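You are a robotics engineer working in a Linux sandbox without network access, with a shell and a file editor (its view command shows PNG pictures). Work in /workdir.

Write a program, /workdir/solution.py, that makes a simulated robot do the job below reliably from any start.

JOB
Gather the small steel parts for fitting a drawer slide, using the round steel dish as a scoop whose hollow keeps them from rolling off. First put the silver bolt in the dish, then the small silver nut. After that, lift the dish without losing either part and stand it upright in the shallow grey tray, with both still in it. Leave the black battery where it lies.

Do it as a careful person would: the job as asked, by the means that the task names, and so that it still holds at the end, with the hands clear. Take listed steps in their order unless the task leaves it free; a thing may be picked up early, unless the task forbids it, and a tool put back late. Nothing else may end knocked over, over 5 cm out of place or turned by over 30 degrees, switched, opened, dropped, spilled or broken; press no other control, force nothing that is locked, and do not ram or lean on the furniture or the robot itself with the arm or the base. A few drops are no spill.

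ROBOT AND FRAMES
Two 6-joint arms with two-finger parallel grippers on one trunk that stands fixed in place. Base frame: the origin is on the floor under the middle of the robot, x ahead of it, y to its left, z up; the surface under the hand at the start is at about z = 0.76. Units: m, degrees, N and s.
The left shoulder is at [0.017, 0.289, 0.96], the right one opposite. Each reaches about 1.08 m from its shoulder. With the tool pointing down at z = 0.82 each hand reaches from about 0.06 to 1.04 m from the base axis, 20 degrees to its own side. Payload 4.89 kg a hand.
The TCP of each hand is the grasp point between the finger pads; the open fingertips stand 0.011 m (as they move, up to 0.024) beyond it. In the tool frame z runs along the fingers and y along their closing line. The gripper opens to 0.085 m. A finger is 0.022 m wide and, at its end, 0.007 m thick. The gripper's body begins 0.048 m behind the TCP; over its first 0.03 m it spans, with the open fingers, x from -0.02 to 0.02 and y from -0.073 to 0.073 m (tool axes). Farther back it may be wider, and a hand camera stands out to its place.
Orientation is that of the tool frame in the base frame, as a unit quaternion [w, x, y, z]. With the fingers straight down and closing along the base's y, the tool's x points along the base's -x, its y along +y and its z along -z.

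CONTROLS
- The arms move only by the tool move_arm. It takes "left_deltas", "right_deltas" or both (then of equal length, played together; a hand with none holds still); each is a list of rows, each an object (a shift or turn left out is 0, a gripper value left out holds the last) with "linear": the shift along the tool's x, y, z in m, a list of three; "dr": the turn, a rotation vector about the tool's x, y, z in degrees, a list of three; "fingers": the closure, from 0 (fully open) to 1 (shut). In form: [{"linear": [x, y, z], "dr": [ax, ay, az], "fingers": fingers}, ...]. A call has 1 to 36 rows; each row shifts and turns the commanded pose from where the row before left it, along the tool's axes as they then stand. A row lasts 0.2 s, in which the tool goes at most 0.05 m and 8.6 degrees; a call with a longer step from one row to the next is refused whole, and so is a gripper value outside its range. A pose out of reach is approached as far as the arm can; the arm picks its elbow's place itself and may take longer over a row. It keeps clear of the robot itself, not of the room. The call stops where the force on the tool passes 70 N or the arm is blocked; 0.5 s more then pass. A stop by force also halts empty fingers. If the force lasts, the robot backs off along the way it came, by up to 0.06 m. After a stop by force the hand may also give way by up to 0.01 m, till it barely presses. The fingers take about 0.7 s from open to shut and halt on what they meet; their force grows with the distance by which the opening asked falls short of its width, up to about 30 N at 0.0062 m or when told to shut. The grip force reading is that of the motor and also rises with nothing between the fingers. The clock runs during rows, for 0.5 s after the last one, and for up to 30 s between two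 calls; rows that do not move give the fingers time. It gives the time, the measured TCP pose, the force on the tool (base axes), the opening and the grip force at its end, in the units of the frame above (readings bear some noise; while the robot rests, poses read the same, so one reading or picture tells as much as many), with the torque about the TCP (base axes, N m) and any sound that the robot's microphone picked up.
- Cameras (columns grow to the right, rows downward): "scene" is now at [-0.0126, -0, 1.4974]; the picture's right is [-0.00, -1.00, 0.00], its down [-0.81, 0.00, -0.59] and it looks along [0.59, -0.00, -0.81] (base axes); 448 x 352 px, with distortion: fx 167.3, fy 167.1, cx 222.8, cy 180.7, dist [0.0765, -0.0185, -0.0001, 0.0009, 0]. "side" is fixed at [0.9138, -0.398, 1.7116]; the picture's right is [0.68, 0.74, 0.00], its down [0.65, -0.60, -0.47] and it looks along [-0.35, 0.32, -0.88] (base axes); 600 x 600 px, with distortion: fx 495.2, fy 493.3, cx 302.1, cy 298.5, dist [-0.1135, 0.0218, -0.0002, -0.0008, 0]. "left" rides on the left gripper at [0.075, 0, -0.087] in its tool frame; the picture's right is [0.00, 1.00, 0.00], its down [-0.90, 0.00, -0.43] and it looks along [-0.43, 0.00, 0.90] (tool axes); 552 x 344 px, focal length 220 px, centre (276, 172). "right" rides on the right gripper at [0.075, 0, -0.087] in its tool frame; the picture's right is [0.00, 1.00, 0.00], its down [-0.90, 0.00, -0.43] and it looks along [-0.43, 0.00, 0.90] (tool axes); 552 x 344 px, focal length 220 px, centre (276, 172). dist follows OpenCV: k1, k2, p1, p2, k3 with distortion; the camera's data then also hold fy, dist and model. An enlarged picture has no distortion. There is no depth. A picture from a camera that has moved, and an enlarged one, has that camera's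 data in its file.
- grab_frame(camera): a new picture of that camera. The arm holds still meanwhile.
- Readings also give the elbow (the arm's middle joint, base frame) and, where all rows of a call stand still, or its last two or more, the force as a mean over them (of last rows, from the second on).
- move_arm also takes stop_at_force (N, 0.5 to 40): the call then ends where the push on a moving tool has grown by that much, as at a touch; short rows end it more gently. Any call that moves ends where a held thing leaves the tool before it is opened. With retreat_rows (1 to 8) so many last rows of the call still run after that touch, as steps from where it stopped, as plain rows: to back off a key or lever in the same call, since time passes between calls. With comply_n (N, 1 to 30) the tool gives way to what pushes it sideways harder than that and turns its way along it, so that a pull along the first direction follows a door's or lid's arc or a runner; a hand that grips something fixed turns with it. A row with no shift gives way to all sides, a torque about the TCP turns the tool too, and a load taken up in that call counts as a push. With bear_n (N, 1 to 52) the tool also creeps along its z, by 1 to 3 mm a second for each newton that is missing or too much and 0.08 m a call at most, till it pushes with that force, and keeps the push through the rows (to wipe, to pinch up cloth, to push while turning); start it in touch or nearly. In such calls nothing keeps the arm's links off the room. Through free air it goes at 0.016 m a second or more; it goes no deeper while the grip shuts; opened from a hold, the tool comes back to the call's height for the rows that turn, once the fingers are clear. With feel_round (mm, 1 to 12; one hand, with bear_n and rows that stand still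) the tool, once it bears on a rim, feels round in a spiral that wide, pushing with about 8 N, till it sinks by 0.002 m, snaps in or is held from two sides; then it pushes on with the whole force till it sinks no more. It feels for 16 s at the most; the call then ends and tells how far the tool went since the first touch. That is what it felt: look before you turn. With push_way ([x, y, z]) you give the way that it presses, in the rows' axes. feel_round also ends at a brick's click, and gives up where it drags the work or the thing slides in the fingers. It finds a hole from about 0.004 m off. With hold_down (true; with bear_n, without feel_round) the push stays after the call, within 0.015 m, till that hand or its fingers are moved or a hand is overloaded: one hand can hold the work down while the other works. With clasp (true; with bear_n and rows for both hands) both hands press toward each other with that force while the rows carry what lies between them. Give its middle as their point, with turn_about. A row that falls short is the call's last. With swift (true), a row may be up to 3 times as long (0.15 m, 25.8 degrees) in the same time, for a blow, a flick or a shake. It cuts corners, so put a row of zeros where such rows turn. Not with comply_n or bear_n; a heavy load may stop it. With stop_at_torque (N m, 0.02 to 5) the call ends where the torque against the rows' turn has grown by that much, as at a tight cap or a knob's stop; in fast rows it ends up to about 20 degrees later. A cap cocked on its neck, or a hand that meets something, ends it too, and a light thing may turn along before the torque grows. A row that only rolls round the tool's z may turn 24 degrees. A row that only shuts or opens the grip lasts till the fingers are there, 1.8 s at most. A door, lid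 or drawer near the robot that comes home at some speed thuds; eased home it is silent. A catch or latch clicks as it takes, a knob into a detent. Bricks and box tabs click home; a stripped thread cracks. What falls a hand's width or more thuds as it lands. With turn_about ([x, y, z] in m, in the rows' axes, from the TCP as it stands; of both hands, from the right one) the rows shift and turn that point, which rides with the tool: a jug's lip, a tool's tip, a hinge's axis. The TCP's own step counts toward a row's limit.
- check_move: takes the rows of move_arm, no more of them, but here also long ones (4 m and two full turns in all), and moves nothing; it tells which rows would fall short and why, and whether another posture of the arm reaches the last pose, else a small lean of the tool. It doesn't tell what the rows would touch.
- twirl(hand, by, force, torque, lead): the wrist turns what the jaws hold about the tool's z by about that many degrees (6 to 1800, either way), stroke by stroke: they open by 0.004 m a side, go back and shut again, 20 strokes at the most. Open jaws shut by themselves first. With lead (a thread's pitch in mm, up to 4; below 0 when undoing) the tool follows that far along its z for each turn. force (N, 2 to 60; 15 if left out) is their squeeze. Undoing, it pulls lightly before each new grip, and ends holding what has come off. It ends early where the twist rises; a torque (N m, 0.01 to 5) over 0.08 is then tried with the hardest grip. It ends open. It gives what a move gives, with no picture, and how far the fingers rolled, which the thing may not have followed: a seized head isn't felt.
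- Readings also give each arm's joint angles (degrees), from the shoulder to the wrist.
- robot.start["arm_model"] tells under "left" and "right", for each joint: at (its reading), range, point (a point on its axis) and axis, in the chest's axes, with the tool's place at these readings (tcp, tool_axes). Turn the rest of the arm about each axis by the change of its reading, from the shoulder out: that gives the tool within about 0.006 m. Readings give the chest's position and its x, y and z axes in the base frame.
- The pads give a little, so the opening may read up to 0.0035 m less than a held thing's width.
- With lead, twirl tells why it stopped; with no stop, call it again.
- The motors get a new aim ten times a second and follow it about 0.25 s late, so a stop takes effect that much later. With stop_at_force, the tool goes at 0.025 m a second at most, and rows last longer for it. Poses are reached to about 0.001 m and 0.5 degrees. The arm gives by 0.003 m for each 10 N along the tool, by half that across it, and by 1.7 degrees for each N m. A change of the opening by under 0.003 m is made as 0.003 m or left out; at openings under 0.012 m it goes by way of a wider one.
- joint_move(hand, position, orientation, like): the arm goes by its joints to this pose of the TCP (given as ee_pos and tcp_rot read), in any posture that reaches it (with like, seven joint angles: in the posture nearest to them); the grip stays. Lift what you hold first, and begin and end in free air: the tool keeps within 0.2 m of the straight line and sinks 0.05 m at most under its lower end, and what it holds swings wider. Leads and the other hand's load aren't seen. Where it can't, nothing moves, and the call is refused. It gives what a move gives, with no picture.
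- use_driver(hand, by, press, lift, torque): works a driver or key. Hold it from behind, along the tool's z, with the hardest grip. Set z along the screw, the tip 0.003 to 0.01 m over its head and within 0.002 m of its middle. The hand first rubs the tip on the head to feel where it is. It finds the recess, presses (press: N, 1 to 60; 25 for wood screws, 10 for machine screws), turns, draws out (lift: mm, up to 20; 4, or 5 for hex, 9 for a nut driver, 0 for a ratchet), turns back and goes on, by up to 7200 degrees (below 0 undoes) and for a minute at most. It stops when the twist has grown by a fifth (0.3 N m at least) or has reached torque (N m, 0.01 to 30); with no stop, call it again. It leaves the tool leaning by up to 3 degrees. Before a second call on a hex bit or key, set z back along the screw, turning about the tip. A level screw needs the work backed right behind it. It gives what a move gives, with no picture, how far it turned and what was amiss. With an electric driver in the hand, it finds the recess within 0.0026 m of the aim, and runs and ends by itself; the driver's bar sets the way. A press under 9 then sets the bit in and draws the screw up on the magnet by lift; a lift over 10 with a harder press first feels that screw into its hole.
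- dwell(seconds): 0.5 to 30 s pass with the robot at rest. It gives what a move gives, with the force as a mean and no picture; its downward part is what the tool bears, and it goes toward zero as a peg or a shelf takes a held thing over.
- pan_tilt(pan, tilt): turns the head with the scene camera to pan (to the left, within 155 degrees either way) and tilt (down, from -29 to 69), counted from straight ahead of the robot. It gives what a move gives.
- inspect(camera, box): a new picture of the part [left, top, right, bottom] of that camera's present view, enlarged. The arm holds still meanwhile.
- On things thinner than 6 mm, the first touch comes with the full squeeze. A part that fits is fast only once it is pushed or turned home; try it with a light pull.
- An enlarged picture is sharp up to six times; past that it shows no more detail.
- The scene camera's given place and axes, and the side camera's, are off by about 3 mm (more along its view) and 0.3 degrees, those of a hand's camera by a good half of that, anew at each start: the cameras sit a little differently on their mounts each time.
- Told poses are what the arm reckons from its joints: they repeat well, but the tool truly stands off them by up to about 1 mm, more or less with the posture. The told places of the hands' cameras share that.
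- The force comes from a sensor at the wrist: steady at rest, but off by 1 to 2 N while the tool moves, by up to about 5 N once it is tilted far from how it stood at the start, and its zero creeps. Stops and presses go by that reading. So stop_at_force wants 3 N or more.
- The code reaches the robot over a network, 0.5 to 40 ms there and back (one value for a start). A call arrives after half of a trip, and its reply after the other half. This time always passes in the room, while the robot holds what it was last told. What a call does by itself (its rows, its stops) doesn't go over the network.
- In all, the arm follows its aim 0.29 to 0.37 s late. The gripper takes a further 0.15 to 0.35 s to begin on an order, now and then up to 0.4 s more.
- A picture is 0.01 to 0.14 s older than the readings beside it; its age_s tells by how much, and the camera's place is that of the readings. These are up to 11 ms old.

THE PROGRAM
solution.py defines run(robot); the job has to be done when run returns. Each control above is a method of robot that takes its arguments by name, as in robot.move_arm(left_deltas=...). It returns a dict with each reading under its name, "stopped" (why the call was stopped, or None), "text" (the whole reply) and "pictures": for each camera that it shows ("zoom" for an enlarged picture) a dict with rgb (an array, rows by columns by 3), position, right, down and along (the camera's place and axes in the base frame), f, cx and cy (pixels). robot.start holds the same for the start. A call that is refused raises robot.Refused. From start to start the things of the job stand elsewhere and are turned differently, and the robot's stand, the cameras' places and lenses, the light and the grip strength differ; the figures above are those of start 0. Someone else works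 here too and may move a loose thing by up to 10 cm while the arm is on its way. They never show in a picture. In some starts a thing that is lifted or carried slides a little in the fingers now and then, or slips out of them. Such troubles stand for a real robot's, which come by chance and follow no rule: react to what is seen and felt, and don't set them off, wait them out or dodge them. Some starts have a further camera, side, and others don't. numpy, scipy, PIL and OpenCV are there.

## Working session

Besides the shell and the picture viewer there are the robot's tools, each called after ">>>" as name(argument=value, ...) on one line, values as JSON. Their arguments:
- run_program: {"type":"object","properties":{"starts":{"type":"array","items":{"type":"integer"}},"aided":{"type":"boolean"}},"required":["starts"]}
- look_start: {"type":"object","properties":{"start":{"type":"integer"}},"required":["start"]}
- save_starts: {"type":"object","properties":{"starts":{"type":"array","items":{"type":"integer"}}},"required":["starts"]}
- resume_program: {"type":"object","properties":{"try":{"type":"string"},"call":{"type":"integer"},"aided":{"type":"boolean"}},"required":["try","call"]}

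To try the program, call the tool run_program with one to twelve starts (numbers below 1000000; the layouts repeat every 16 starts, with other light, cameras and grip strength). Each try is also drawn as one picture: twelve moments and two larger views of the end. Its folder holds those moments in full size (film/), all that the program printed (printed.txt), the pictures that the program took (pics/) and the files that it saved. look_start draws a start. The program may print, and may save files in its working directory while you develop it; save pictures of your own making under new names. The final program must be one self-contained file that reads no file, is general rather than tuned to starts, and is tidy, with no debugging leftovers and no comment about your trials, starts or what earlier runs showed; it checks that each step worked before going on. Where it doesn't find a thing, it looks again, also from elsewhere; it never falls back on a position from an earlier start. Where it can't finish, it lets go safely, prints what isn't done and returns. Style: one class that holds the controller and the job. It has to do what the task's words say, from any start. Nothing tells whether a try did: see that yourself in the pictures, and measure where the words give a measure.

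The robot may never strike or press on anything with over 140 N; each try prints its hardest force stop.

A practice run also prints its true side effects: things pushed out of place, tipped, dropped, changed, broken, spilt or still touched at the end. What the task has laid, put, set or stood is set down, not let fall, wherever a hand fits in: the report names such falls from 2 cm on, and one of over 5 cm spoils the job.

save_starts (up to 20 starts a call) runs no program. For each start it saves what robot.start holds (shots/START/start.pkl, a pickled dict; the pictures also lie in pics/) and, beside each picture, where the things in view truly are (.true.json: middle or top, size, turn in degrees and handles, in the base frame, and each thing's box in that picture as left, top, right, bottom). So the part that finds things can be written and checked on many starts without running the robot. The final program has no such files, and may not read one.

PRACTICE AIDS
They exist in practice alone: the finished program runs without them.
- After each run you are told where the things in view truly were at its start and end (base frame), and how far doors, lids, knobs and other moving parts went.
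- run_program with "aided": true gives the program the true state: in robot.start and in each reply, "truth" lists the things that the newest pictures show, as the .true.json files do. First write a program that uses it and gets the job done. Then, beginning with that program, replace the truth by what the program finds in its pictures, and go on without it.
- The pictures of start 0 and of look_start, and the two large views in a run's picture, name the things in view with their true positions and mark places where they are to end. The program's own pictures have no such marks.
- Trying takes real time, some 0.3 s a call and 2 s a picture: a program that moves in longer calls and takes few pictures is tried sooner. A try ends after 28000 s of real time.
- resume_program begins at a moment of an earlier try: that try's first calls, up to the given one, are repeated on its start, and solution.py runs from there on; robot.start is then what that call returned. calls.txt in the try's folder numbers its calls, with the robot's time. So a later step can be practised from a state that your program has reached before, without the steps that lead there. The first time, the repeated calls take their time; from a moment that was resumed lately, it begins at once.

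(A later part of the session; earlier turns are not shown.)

View /workdir/v/scene.png

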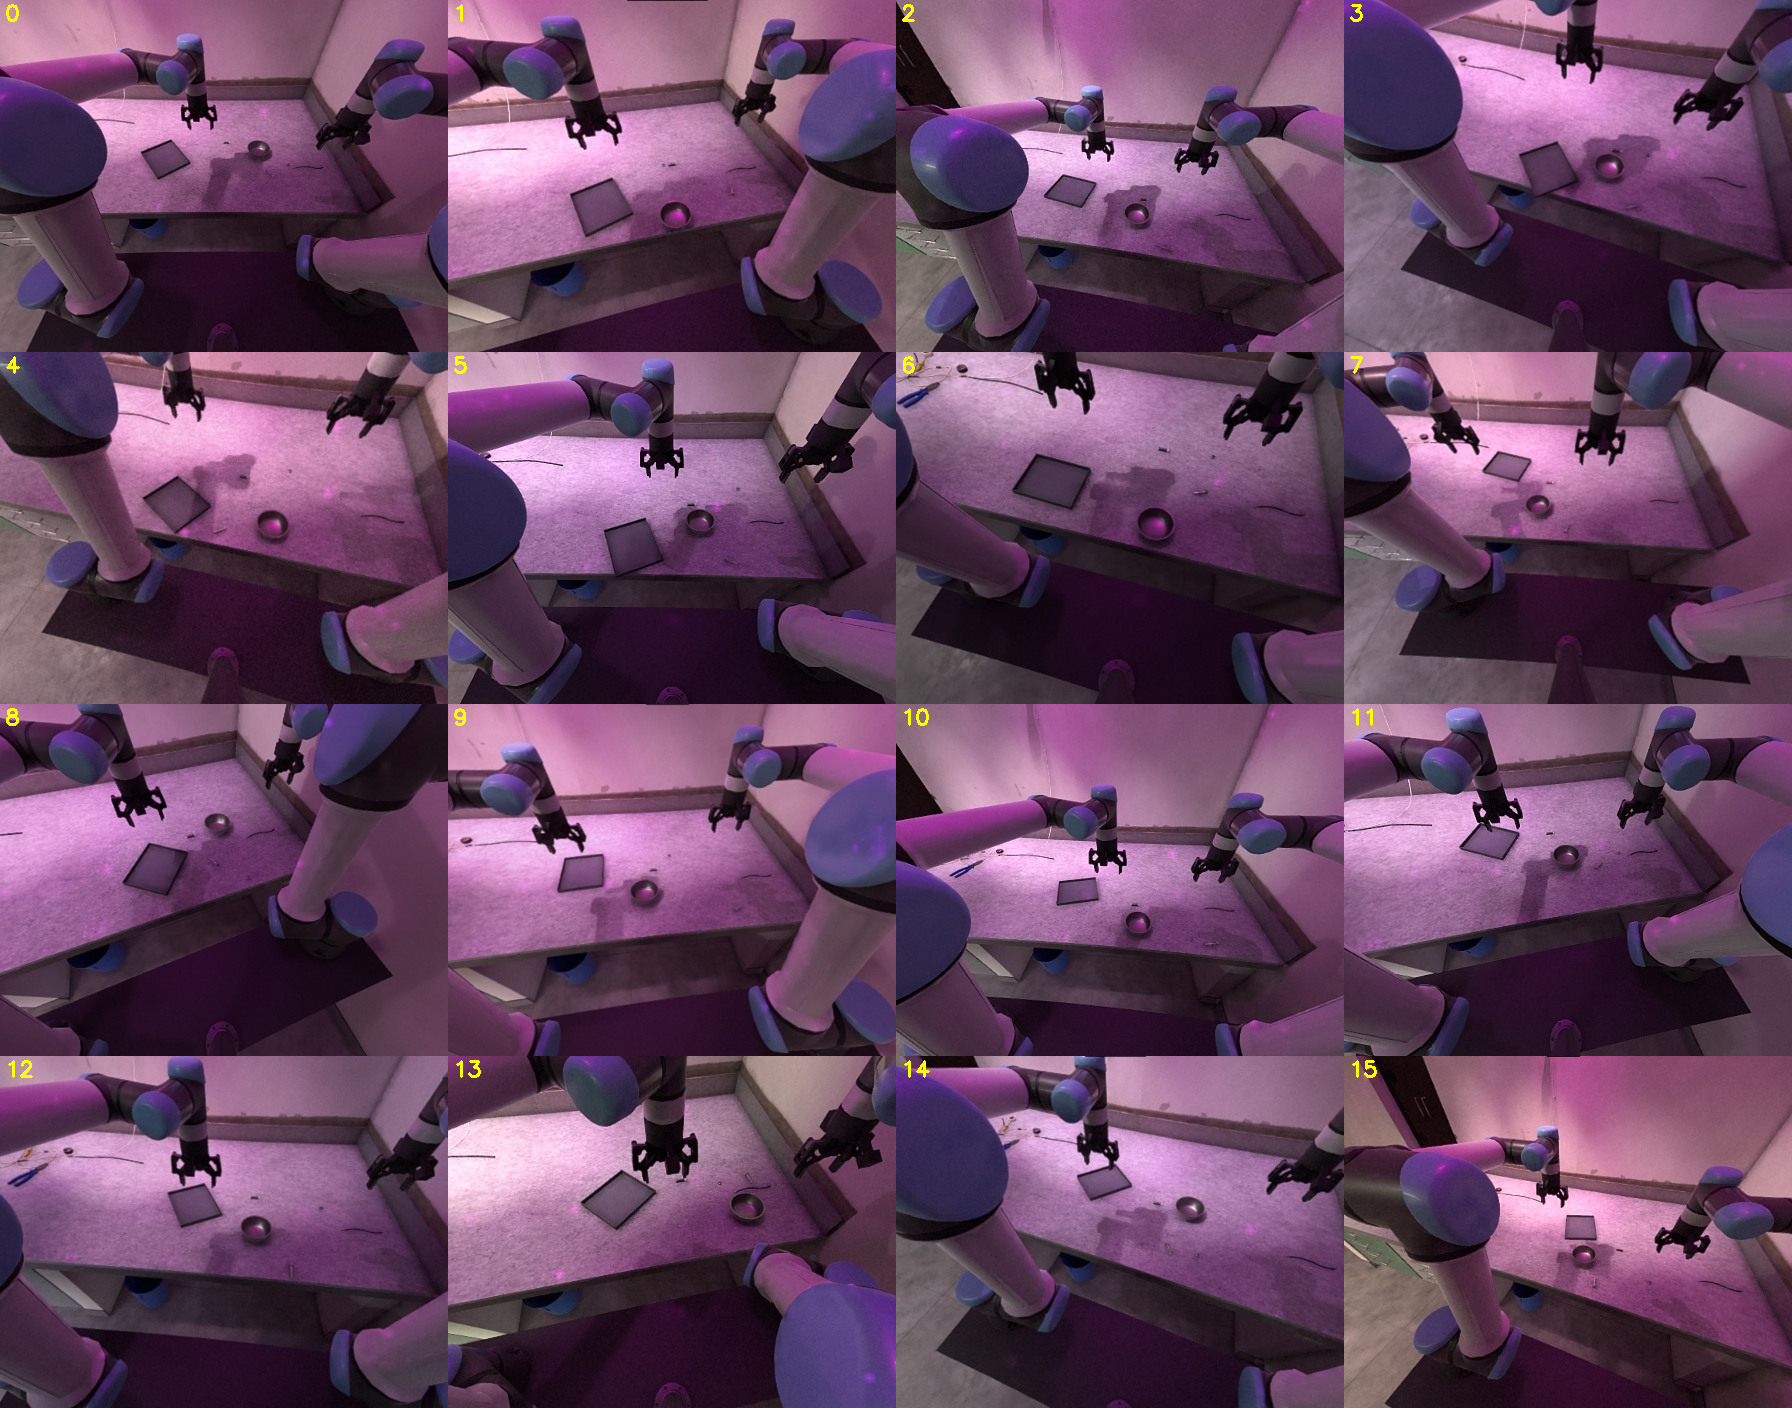

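View /workdir/v/side.png

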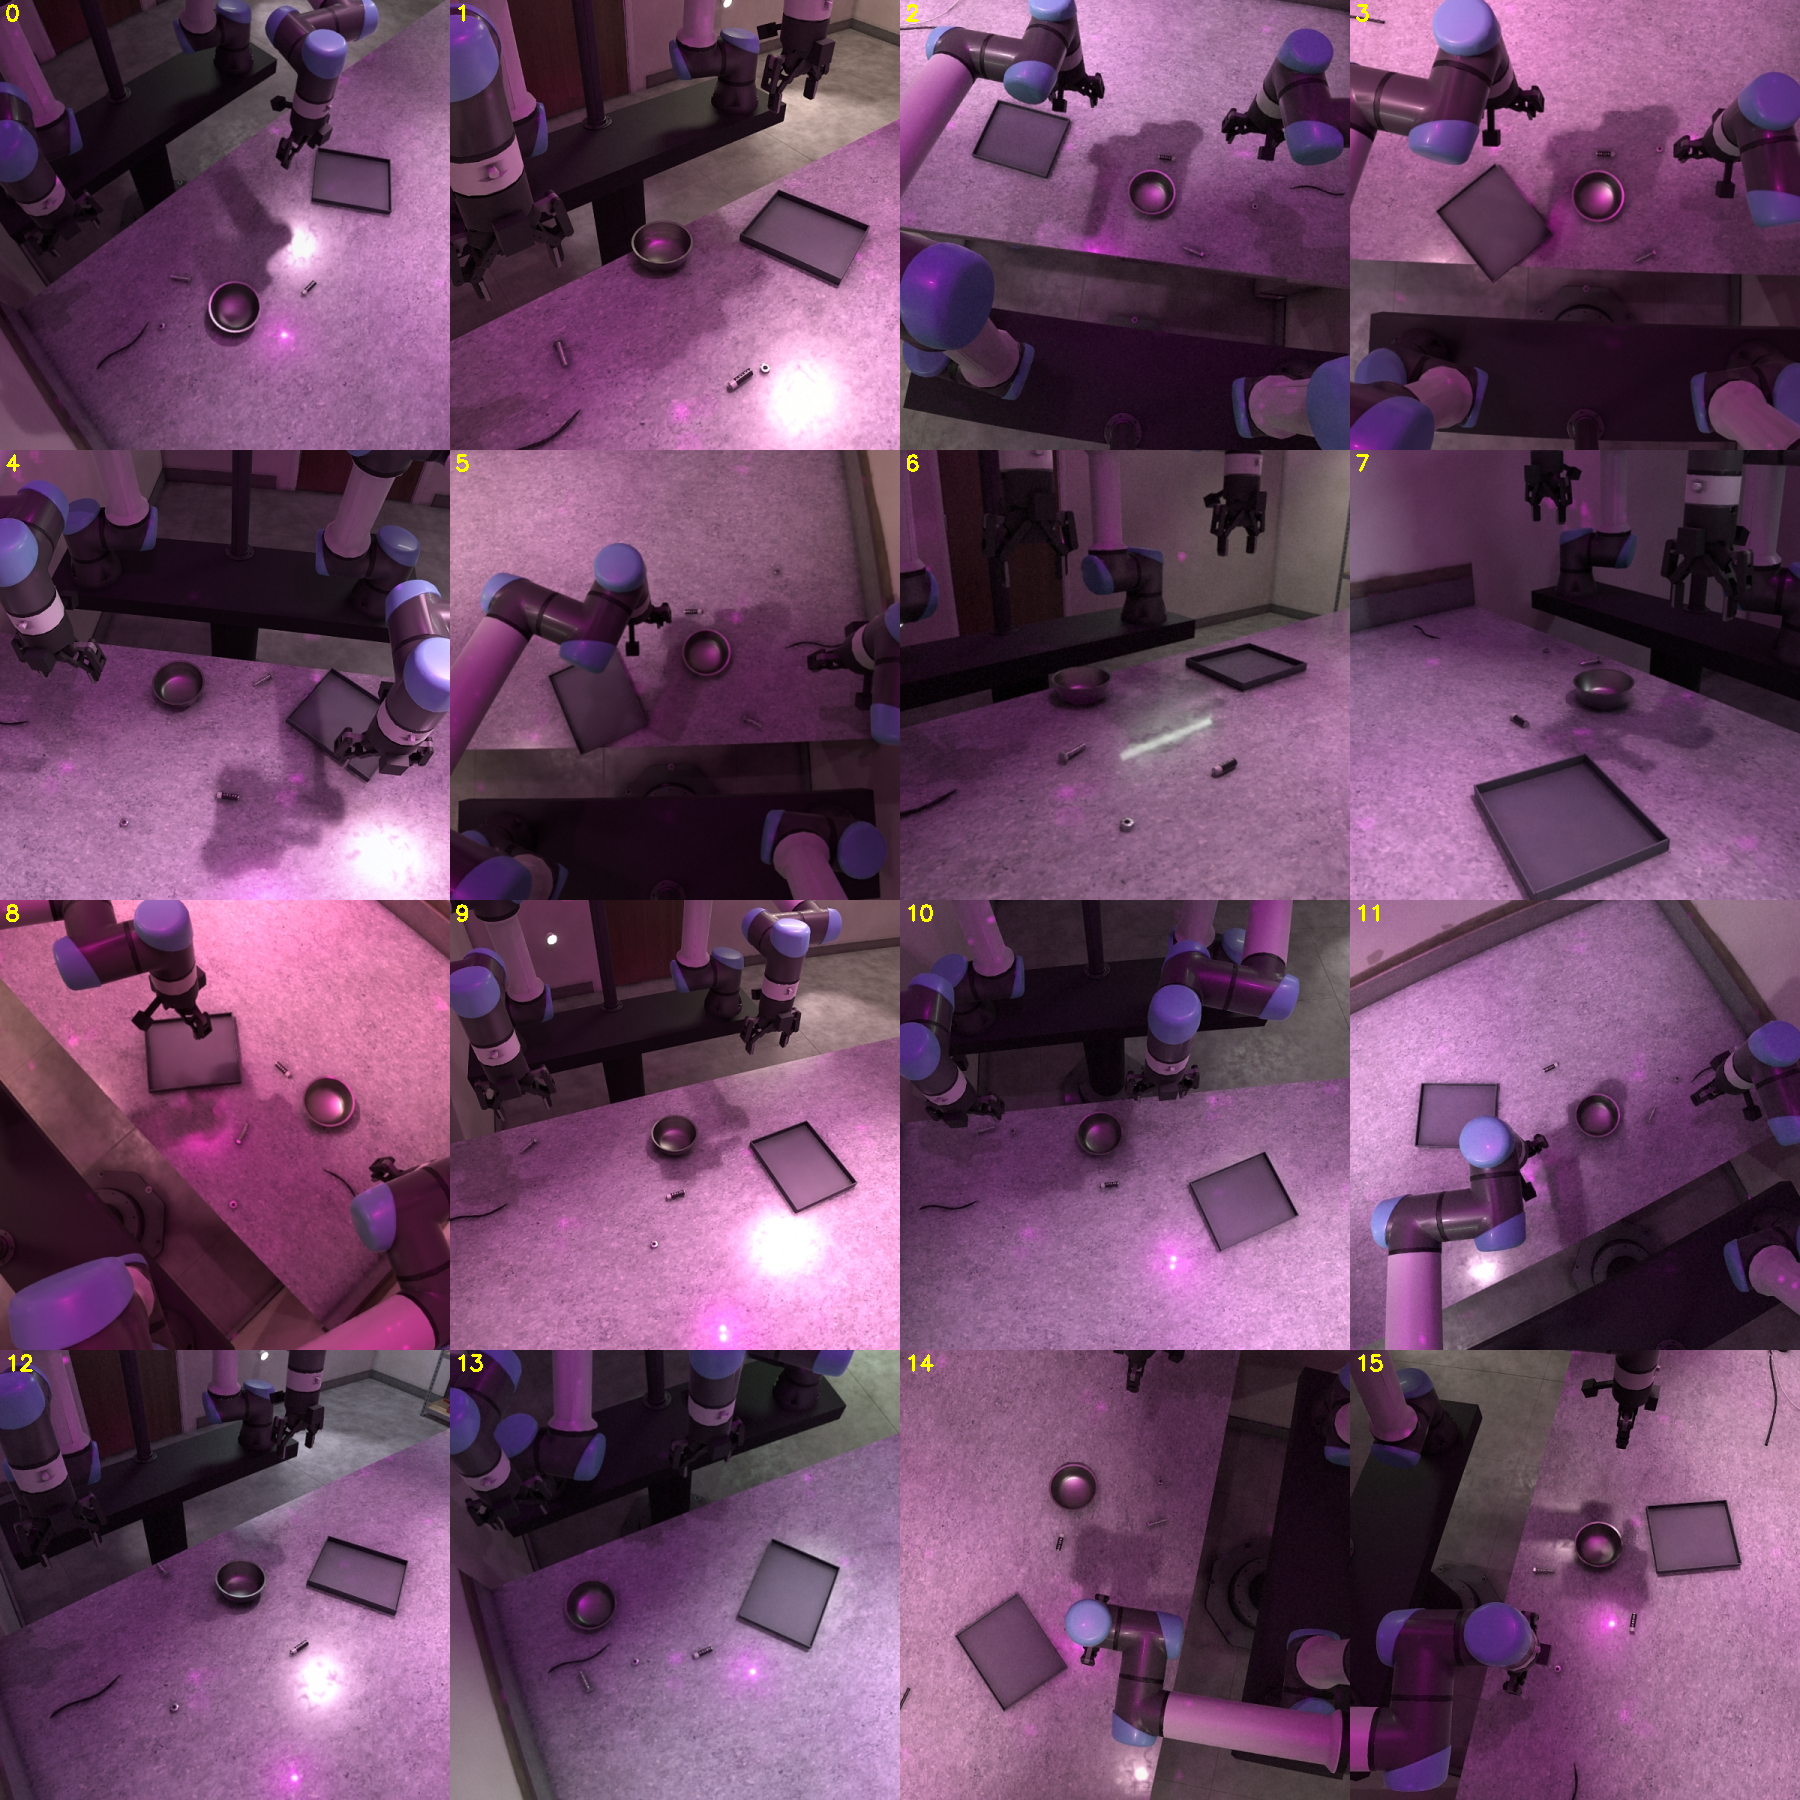

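View /workdir/v/right.png

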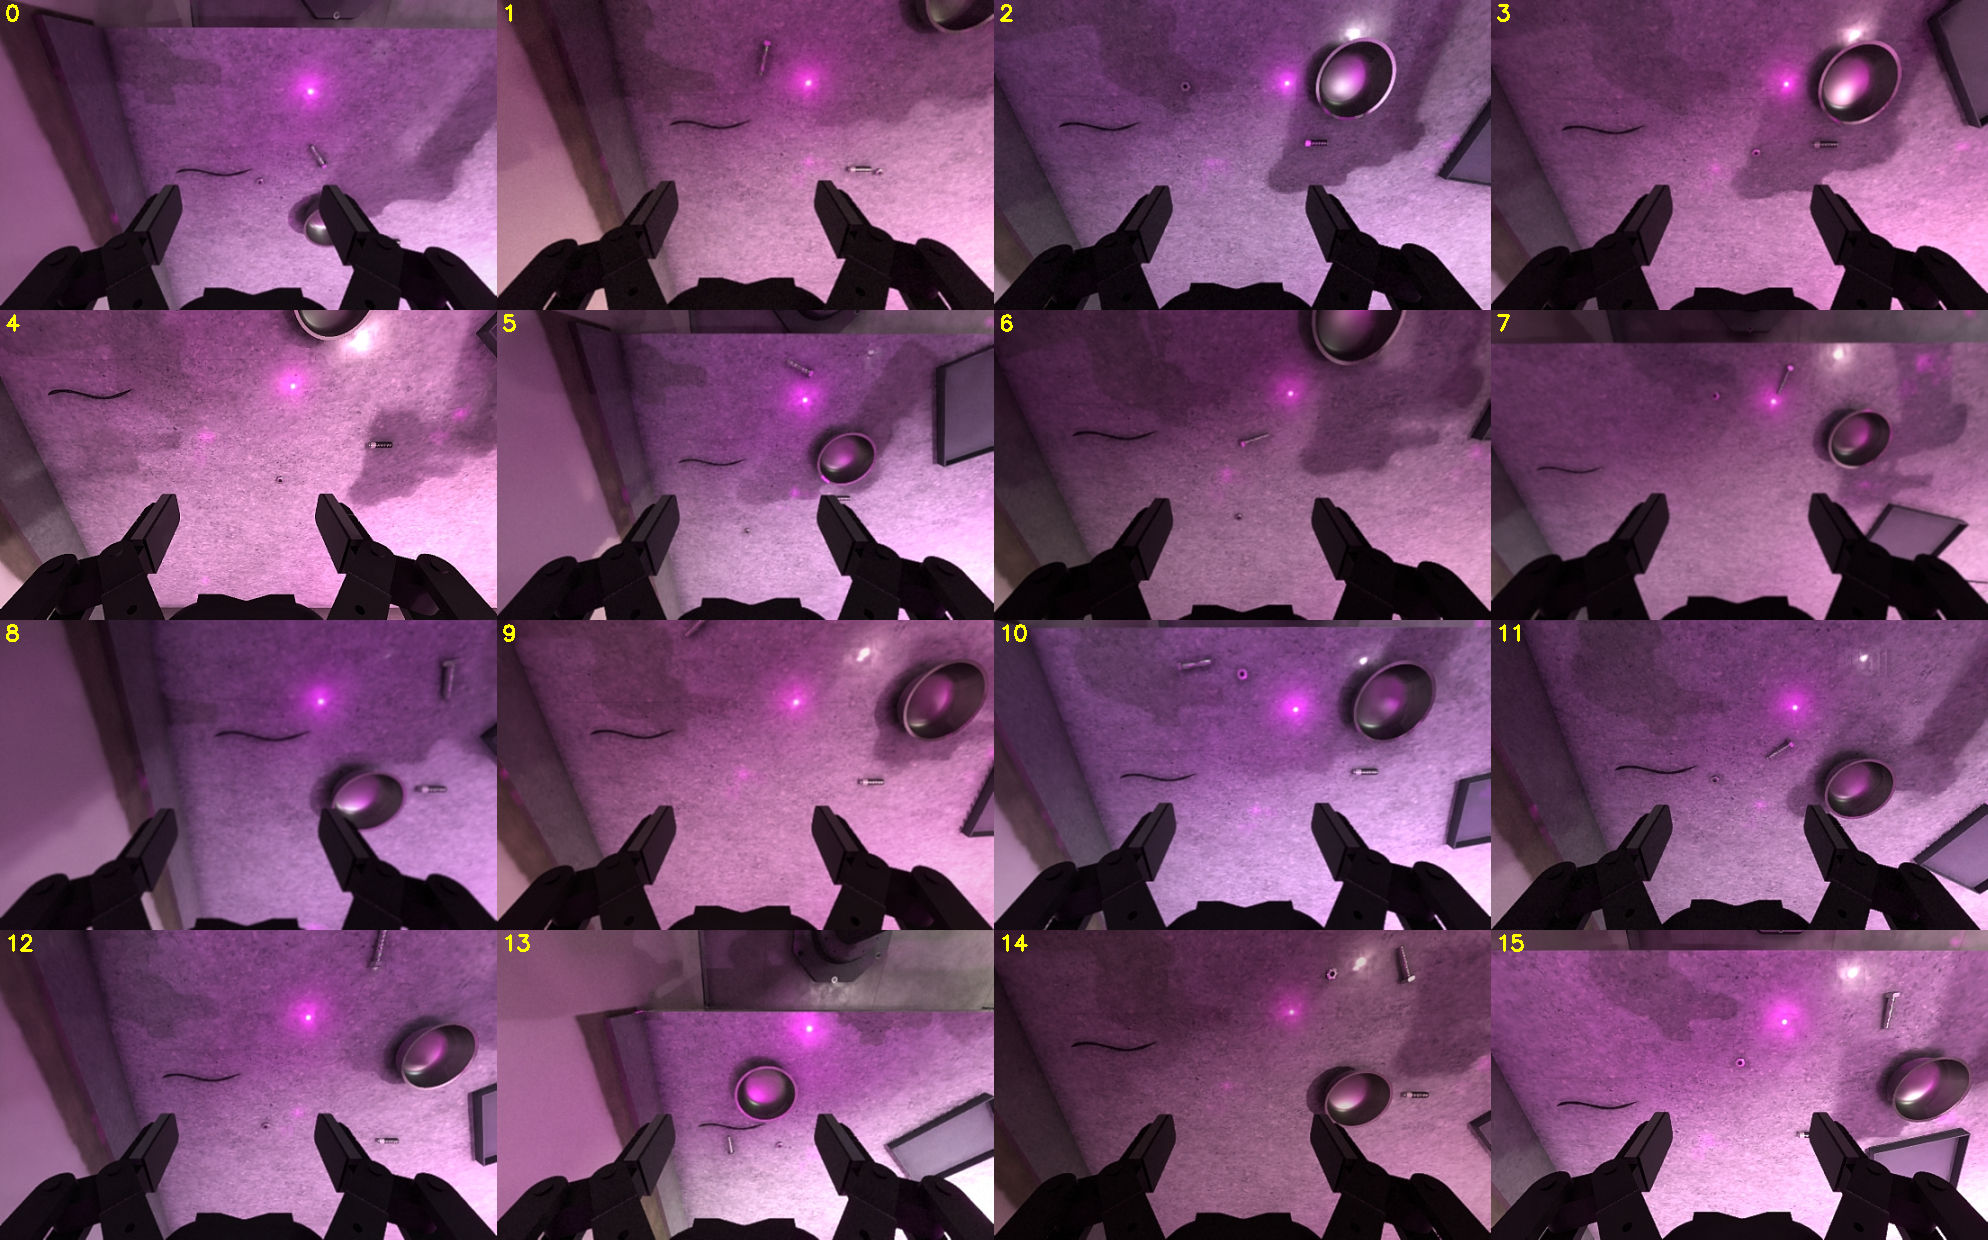

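View /workdir/v/left.png

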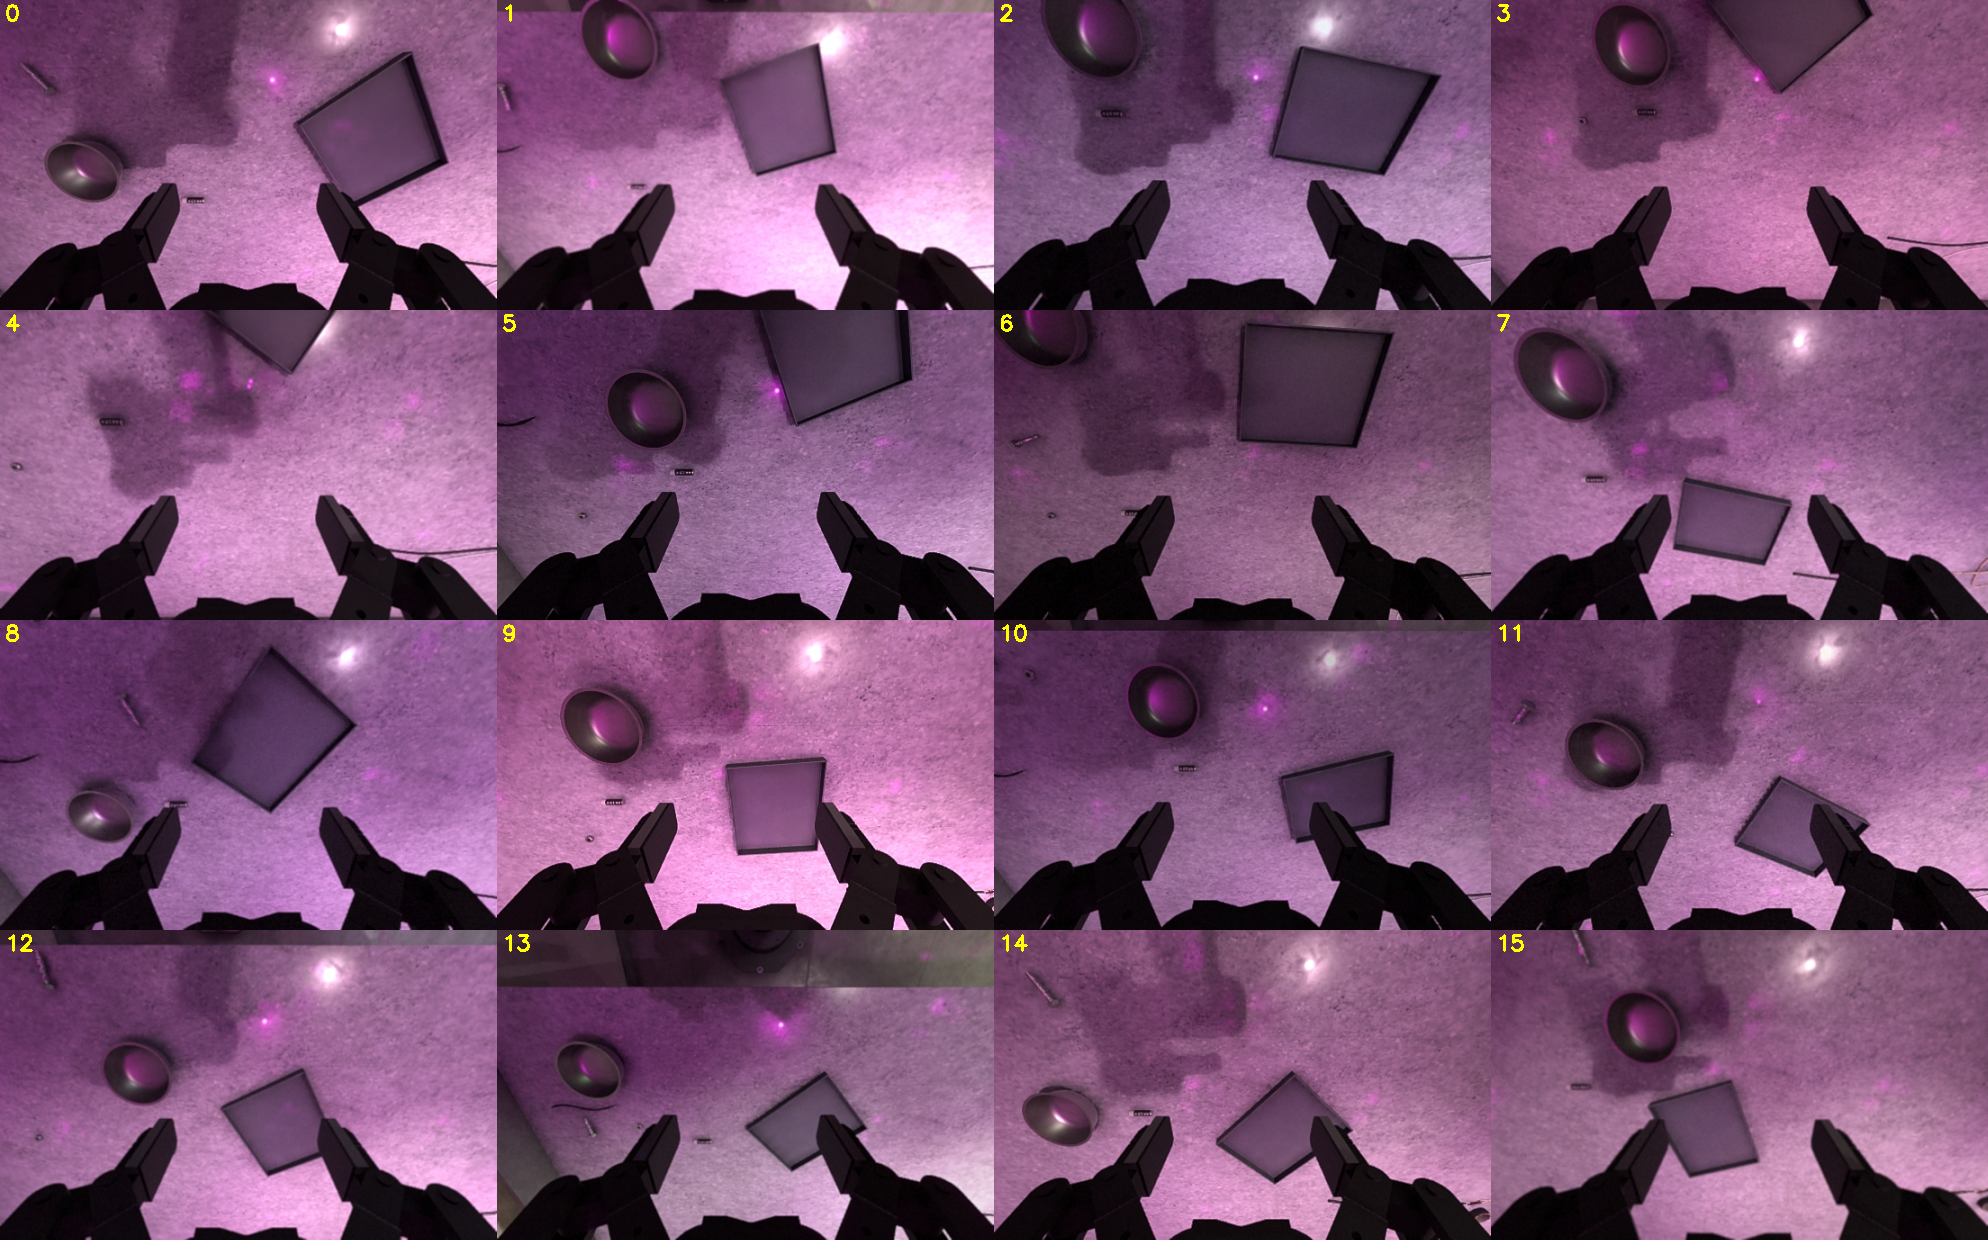

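>>> save_starts(starts=[16,17,18,19,20,21,22,23,1000,1001,50002,50003,777777,999999])

```text
shots/16: start.pkl, pics/000_scene.true.json, pics/000_right.true.json, pics/000_left.true.json, pics/000_side.true.json
shots/17: start.pkl, pics/000_scene.true.json, pics/000_right.true.json, pics/000_left.true.json, pics/000_side.true.json
shots/18: start.pkl, pics/000_scene.true.json, pics/000_right.true.json, pics/000_left.true.json, pics/000_side.true.json
shots/19: start.pkl, pics/000_scene.true.json, pics/000_right.true.json, pics/000_left.true.json, pics/000_side.true.json
shots/20: start.pkl, pics/000_scene.true.json, pics/000_right.true.json, pics/000_left.true.json, pics/000_side.true.json
shots/21: start.pkl, pics/000_scene.true.json, pics/000_right.true.json, pics/000_left.true.json, pics/000_side.true.json
shots/22: start.pkl, pics/000_scene.true.json, pics/000_right.true.json, pics/000_left.true.json, pics/000_side.true.json
shots/23: start.pkl, pics/000_scene.true.json, pics/000_right.true.json, pics/000_left.true.json, pics/000_side.true.json
shots/1000: start.pkl, pics/000_scene.true.json, pics/000_right.true.json, pics/000_left.true.json, pics/000_side.true.json
shots/1001: start.pkl, pics/000_scene.true.json, pics/000_right.true.json, pics/000_left.true.json, pics/000_side.true.json
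shots/50002: start.pkl, pics/000_scene.true.json, pics/000_right.true.json, pics/000_left.true.json, pics/000_side.true.json
shots/50003: start.pkl, pics/000_scene.true.json, pics/000_right.true.json, pics/000_left.true.json, pics/000_side.true.json
shots/777777: start.pkl, pics/000_scene.true.json, pics/000_right.true.json, pics/000_left.true.json, pics/000_side.true.json
shots/999999: start.pkl, pics/000_scene.true.json, pics/000_right.true.json, pics/000_left.true.json, pics/000_side.true.json
```

```bash
cd /workdir; cat > dev/base.py <<'E'
import numpy as np, cv2, pickle
from scipy.spatial.transform import Rotation as Rot

def quat_R(q): return Rot.from_quat([q[1],q[2],q[3],q[0]]).as_matrix()
DOWN=np.diag([-1.,1.,-1.])
def tool_R(yaw=0.,pitch=0.,roll=0.):
    return Rot.from_euler('z',yaw,degrees=True).as_matrix()@DOWN@Rot.from_euler('y',pitch,degrees=True).as_matrix()@Rot.from_euler('x',roll,degrees=True).as_matrix()
CAM=np.array([0.075,0,-0.087])
class B:
    def __init__(s,robot):
        s.r=robot; s.st=robot.start; s.n=0; s.T={}
        s.upd(robot.start)
    def upd(s,r):
        if 'left_ee_pos' in r: s.st=r
        t=r.get('truth')
        if t:
            if isinstance(t,dict): t=t.get('things',[])
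            for x in t:
                if 'centre' in x: s.T[x['name']]=x
        return r
    def pose(s,h): return np.array(s.st[h+'_ee_pos']),quat_R(s.st[h+'_tcp_rot'])
    def rows(s,h,p,R,step=0.04,ang=7,f=None):
        p0,R0=s.pose(h)
        if R is None: R=R0
        rv=Rot.from_matrix(R0.T@R).as_rotvec()
        n=int(max(1,np.ceil(np.linalg.norm(p-p0)/step),np.ceil(np.degrees(np.linalg.norm(rv))/ang)))
        rows=[]
        for i in range(n):
            Ri=R0@Rot.from_rotvec(rv*i/n).as_matrix()
            row={'linear':(Ri.T@(p-p0)/n).tolist(),'dr':np.degrees(rv/n).tolist()}
            if f is not None: row['fingers']=f
            rows.append(row)
        return rows
    def go(s,h,p,R=None,step=0.04,f=None,**kw):
        p=np.array(p,float)
        rows=s.rows(h,p,R,step,f=f)
        for i in range(0,len(rows),36):
            r=s.upd(s.r.move_arm(**{h+'_deltas':rows[i:i+36]},**kw))
            if r['stopped']: break
        q,Q=s.pose(h)
        print('go',h,p.round(4),'err',((q-p)*1000).round(1),'' if R is None else np.degrees(Rot.from_matrix(Q.T@R).as_rotvec()).round(2),r['stopped'],r[h+'_force'],r[h+'_width'],list(r.get('pictures',{})))
        return r
    def grip(s,h,f):
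        r=s.upd(s.r.move_arm(**{h+'_deltas':[{'fingers':f}]}))
        print('grip',f,r[h+'_width'],r[h+'_grasp_force'],r[h+'_force'],r['stopped'])
        return r
    def save(s,name,pic):
        pickle.dump({'pic':pic,'truth':dict(s.T),'state':{k:v for k,v in s.st.items() if k not in('pictures','truth')}},open(f'{s.n:03d}_{name}.pkl','wb')); s.n+=1
E
cat > dev/ex1.py <<'E'
def run(robot):
    b=B(robot); h='right'
    print(robot.start['truth'])
    for name in ['bolt','nut','steel dish','battery']:
        c=np.array(b.T[name]['centre'])
        R=tool_R(0,25.4)
        cam=np.array([c[0],c[1],0.76+0.25])
        r=b.go(h,cam-R@CAM,R)
        if name=='bolt': print(r['text']); print(r.keys())
        r=b.upd(robot.grab_frame(camera=h)); b.save(name,r['pictures'][h])
        if name=='bolt': print(r['text']); print(r.keys())
        box=[276-46,172-46,276+46,172+46] if name!='steel dish' else [276-100,172-100,276+100,172+100]
        r=b.upd(robot.inspect(camera=h,box=box)); b.save(name+'_z',r['pictures']['zoom'])
        print({k:(v if k!='rgb' else v.shape) for k,v in r['pictures']['zoom'].items()})
        if name=='bolt': print(r['text']); print(r.keys())
    for box in ([0,0,552,344],[0,0,276,172],[100,0,444,344],[0,0,552,150],[260,160,290,190]):
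        try:
            r=b.upd(robot.inspect(camera=h,box=box)); b.save('z',r['pictures']['zoom'])
            print(box,{k:(v if k!='rgb' else v.shape) for k,v in r['pictures']['zoom'].items()})
        except robot.Refused as e: print(box,e)
    r=b.upd(robot.inspect(camera='scene',box=[200,120,320,200])); b.save('sz',r['pictures']['zoom'])
    print({k:(v if k!='rgb' else v.shape) for k,v in r['pictures']['zoom'].items()})
    b.go(h,[0.5,-0.15,0.90],tool_R())
    for f in (0,0.3,0.5,0.65,0.8,1.0):
        b.go(h,[0.5,-0.15,0.795],tool_R())
        b.grip(h,f)
        r=b.go(h,[0.5,-0.15,0.76],tool_R(),step=0.002,stop_at_force=4)
        print(r[h+'_ee_pos'])
    print(r['text'])
    b.go(h,[0.5,-0.15,0.90],tool_R())
    print(robot.check_move(right_deltas=[{'linear':[-0.4,0.6,0]}]))
    print(robot.check_move(right_deltas=[{'linear':[-0.1,0.1,0]}]))
E
cat dev/base.py dev/ex1.py > solution.py
python3 -c "
import json,glob,pickle
for s in [16, 17, 18, 19, 20, 21, 22, 23, 1000, 1001, 50002, 50003, 777777, 999999]:
    T={}
    for f in glob.glob(f'shots/{s}/pics/*.true.json'):
        for t in json.load(open(f))['things']:
            if 'centre' in t: T.setdefault(t['name'],t)
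    d=pickle.load(open(f'shots/{s}/start.pkl','rb'))
    print(s,s%16,len(d['pictures']),d['right_ee_pos'],[(n[:4],T[n]['centre'],T[n].get('yaw')) for n in ['bolt','nut','bench tray'] if n in T])
"
```

```text
16 0 4 [0.5152, -0.3211, 1.0394] [('bolt', [0.58, -0.262, 0.769], -144.0), ('nut', [0.647, -0.382, 0.764], 150.0), ('benc', [0.694, 0.336, 0.771], -54.0)]
17 1 4 [0.5584, -0.4568, 1.1252] [('bolt', [0.55, -0.427, 0.769], -12.0), ('nut', [0.79, -0.149, 0.764], 11.0), ('benc', [0.596, 0.168, 0.771], -71.0)]
18 2 4 [0.6028, -0.2675, 1.1232] [('bolt', [0.39, -0.129, 0.769], 73.0), ('nut', [0.544, -0.295, 0.764], 85.0), ('benc', [0.668, 0.411, 0.771], 170.0)]
19 3 4 [0.5288, -0.1852, 1.1278] [('bolt', [0.338, -0.138, 0.769], 117.0), ('nut', [0.625, -0.172, 0.764], -48.0), ('benc', [0.411, 0.254, 0.771], 132.0)]
20 4 4 [0.5138, -0.2242, 1.0841] [('bolt', [0.361, 0.117, 0.769], -51.0), ('nut', [0.77, -0.144, 0.764], -82.0), ('benc', [0.455, 0.339, 0.771], 147.0)]
21 5 4 [0.4576, -0.3238, 1.0452] [('bolt', [0.359, -0.24, 0.769], -117.0), ('nut', [0.8, -0.345, 0.764], 58.0), ('benc', [0.43, 0.182, 0.771], -67.0)]
22 6 4 [0.5305, -0.181, 1.1149] [('bolt', [0.581, -0.152, 0.769], 107.0), ('nut', [0.781, -0.186, 0.764], -11.0), ('benc', [0.488, 0.415, 0.771], 177.0)]
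23 7 4 [0.472, -0.0463, 1.1051] [('bolt', [0.417, 0.034, 0.769], -22.0), ('nut', [0.447, -0.109, 0.764], -31.0), ('benc', [0.854, 0.444, 0.771], 166.0)]
1000 8 4 [0.4644, -0.4208, 1.0631] [('bolt', [0.533, -0.197, 0.769], 19.0), ('nut', [0.394, -0.307, 0.764], -76.0), ('benc', [0.59, 0.055, 0.771], 53.0)]
1001 9 4 [0.5187, -0.2121, 1.1159] [('bolt', [0.491, -0.381, 0.769], -57.0), ('nut', [0.891, -0.113, 0.764], 155.0)]
50002 2 4 [0.6718, -0.3169, 1.0881] [('bolt', [0.39, -0.129, 0.769], 73.0), ('nut', [0.544, -0.295, 0.764], 85.0), ('benc', [0.668, 0.411, 0.771], 170.0)]
50003 3 4 [0.5719, -0.2267, 1.0749] [('bolt', [0.338, -0.138, 0.769], 117.0), ('nut', [0.625, -0.172, 0.764], -48.0), ('benc', [0.411, 0.254, 0.771], 132.0)]
777777 1 4 [0.618, -0.3714, 1.1147] [('bolt', [0.55, -0.427, 0.769], -12.0), ('nut', [0.79, -0.149, 0.764], 11.0), ('benc', [0.596, 0.168, 0.771], -71.0)]
999999 15 4 [0.6173, -0.1557, 1.0434] [('bolt', [0.486, 0.064, 0.769], 7.0), ('nut', [0.578, -0.185, 0.764], 141.0), ('benc', [0.876, 0.25, 0.771], 107.0)]
```

>>> run_program(starts=[0], aided=true)

```text
start 0: the program ran to its end; ended at 40 s after 40 calls; force stops 0; side effects: none; picture: runs/003_start0/film.png
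truly, at the start (base frame, m): bolt middle [0.58, -0.262, 0.769], turned -144.0 degrees; steel dish middle [0.743, -0.215, 0.784], turned -171.0 degrees; nut middle [0.647, -0.382, 0.764], turned 150.0 degrees; bench tray top [0.694, 0.336, 0.763], turned -54.0 degrees; old tape strip middle [0.623, -0.485, 0.763]; battery middle [0.834, -0.03, 0.767], turned -90.0 degrees; bench tray middle [0.694, 0.336, 0.771], turned -54.0 degrees
truly, at the end (base frame, m): bolt middle [0.58, -0.262, 0.769], turned -144.0 degrees; steel dish middle [0.743, -0.215, 0.784], turned -171.0 degrees; nut middle [0.647, -0.382, 0.764], turned 150.0 degrees; bench tray top [0.694, 0.336, 0.763], turned -54.0 degrees; battery middle [0.834, -0.03, 0.767], turned -90.0 degrees; bench tray middle [0.694, 0.336, 0.771], turned -54.0 degrees; old tape strip middle [0.623, -0.485, 0.763]
  0.9 ] err [ 0.6 -0.3  0.3] [ 0.34  0.   -0.23] None [0.1, -0.2, 0.2] 0.0 []
{'stopped': None, 'text': 'right hand would fall short: row 1 (row 1: the arm would meet the other arm; short by 0.554 m and 0.0 degrees; no clear posture reaches the last pose from here)', 'right hand would fall short': 'row 1 (row 1: the arm would meet the other arm; short by 0.554 m and 0.0 degrees; no clear posture reaches the last pose from here)', 'truth': [{'name': 'bolt', 'centre': [0.58, -0.262, 0.769], 'size': [0.058, 0.02, 0.017], 'yaw': -144.0, 'tilt': 0, 'foot_top_z': [0.76, 0.777]}, {'name': 'steel dish', 'centre': [0.743, -0.215, 0.784], 'size': [0.132, 0.129, 0.049], 'yaw': -171.0, 'tilt': 0, 'foot_top_z': [0.76, 0.809]}, {'name': 'nut', 'centre': [0.647, -0.382, 0.764], 'size': [0.019, 0.016, 0.008], 'yaw': 150.0, 'tilt': 0, 'foot_top_z': [0.76, 0.768]}, {'name': 'bench tray', 'top': [0.694, 0.336, 0.763],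 'size': [0.188, 0.228], 'yaw': -54.0}, {'name': 'battery', 'centre': [0.834, -0.03, 0.767], 'size': [0.05, 0.014, 0.014], 'yaw': -90.0, 'tilt': 0, 'foot_top_z': [0.76, 0.774]}, {'name': 'bench tray', 'centre': [0.694, 0.336, 0.771], 'size': [0.2, 0.24, 0.022], 'yaw': -54.0, 'tilt': 0, 'foot_top_z': [0.76, 0.782]}, {'name': 'old tape strip', 'centre': [0.623, -0.485, 0.763], 'corners': [[0.625, -0.57, 0.763], [0.615, -0.4, 0.763], [0.615, -0.4, 0.763], [0.625, -0.57, 0.763]], 'top_z': 0.763}], 'pictures': {}}
{'stopped': None, 'text': 'every row is in reach', 'every row is in reach': '', 'truth': [{'name': 'bolt', 'centre': [0.58, -0.262, 0.769], 'size': [0.058, 0.02, 0.017], 'yaw': -144.0, 'tilt': 0, 'foot_top_z': [0.76, 0.777]}, {'name': 'steel dish', 'centre': [0.743, -0.215, 0.784], 'size': [0.132, 0.129, 0.049], 'yaw': -171.0, 'tilt': 0, 'foot_top_z': [0.76, 0.809]}, {'name': 'nut', 'centre': [0.647, -0.382, 0.764], 'size': [0.019, 0.016, 0.008], 'yaw': 150.0, 'tilt': 0, 'foot_top_z': [0.76, 0.768]}, {'name': 'bench tray', 'top': [0.694, 0.336, 0.763], 'size': [0.188, 0.228], 'yaw': -54.0}, {'name': 'battery', 'centre': [0.834, -0.03, 0.767], 'size': [0.05, 0.014, 0.014], 'yaw': -90.0, 'tilt': 0, 'foot_top_z': [0.76, 0.774]}, {'name': 'bench tray', 'centre': [0.694, 0.336, 0.771], 'size': [0.2, 0.24, 0.022], 'yaw': -54.0, 'tilt': 0, 'foot_top_z': [0.76, 0.782]}, {'name': 'old tape strip', 'centre': [0.623, -0.485, 0.763], 'corners': [[0.625, -0.57, 0.763], [0.615, -0.4, 0.763], [0.615, -0.4, 0.763], [0.625, -0.57, 0.763]], 'top_z': 0.763}], 'pictures': {}}
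```

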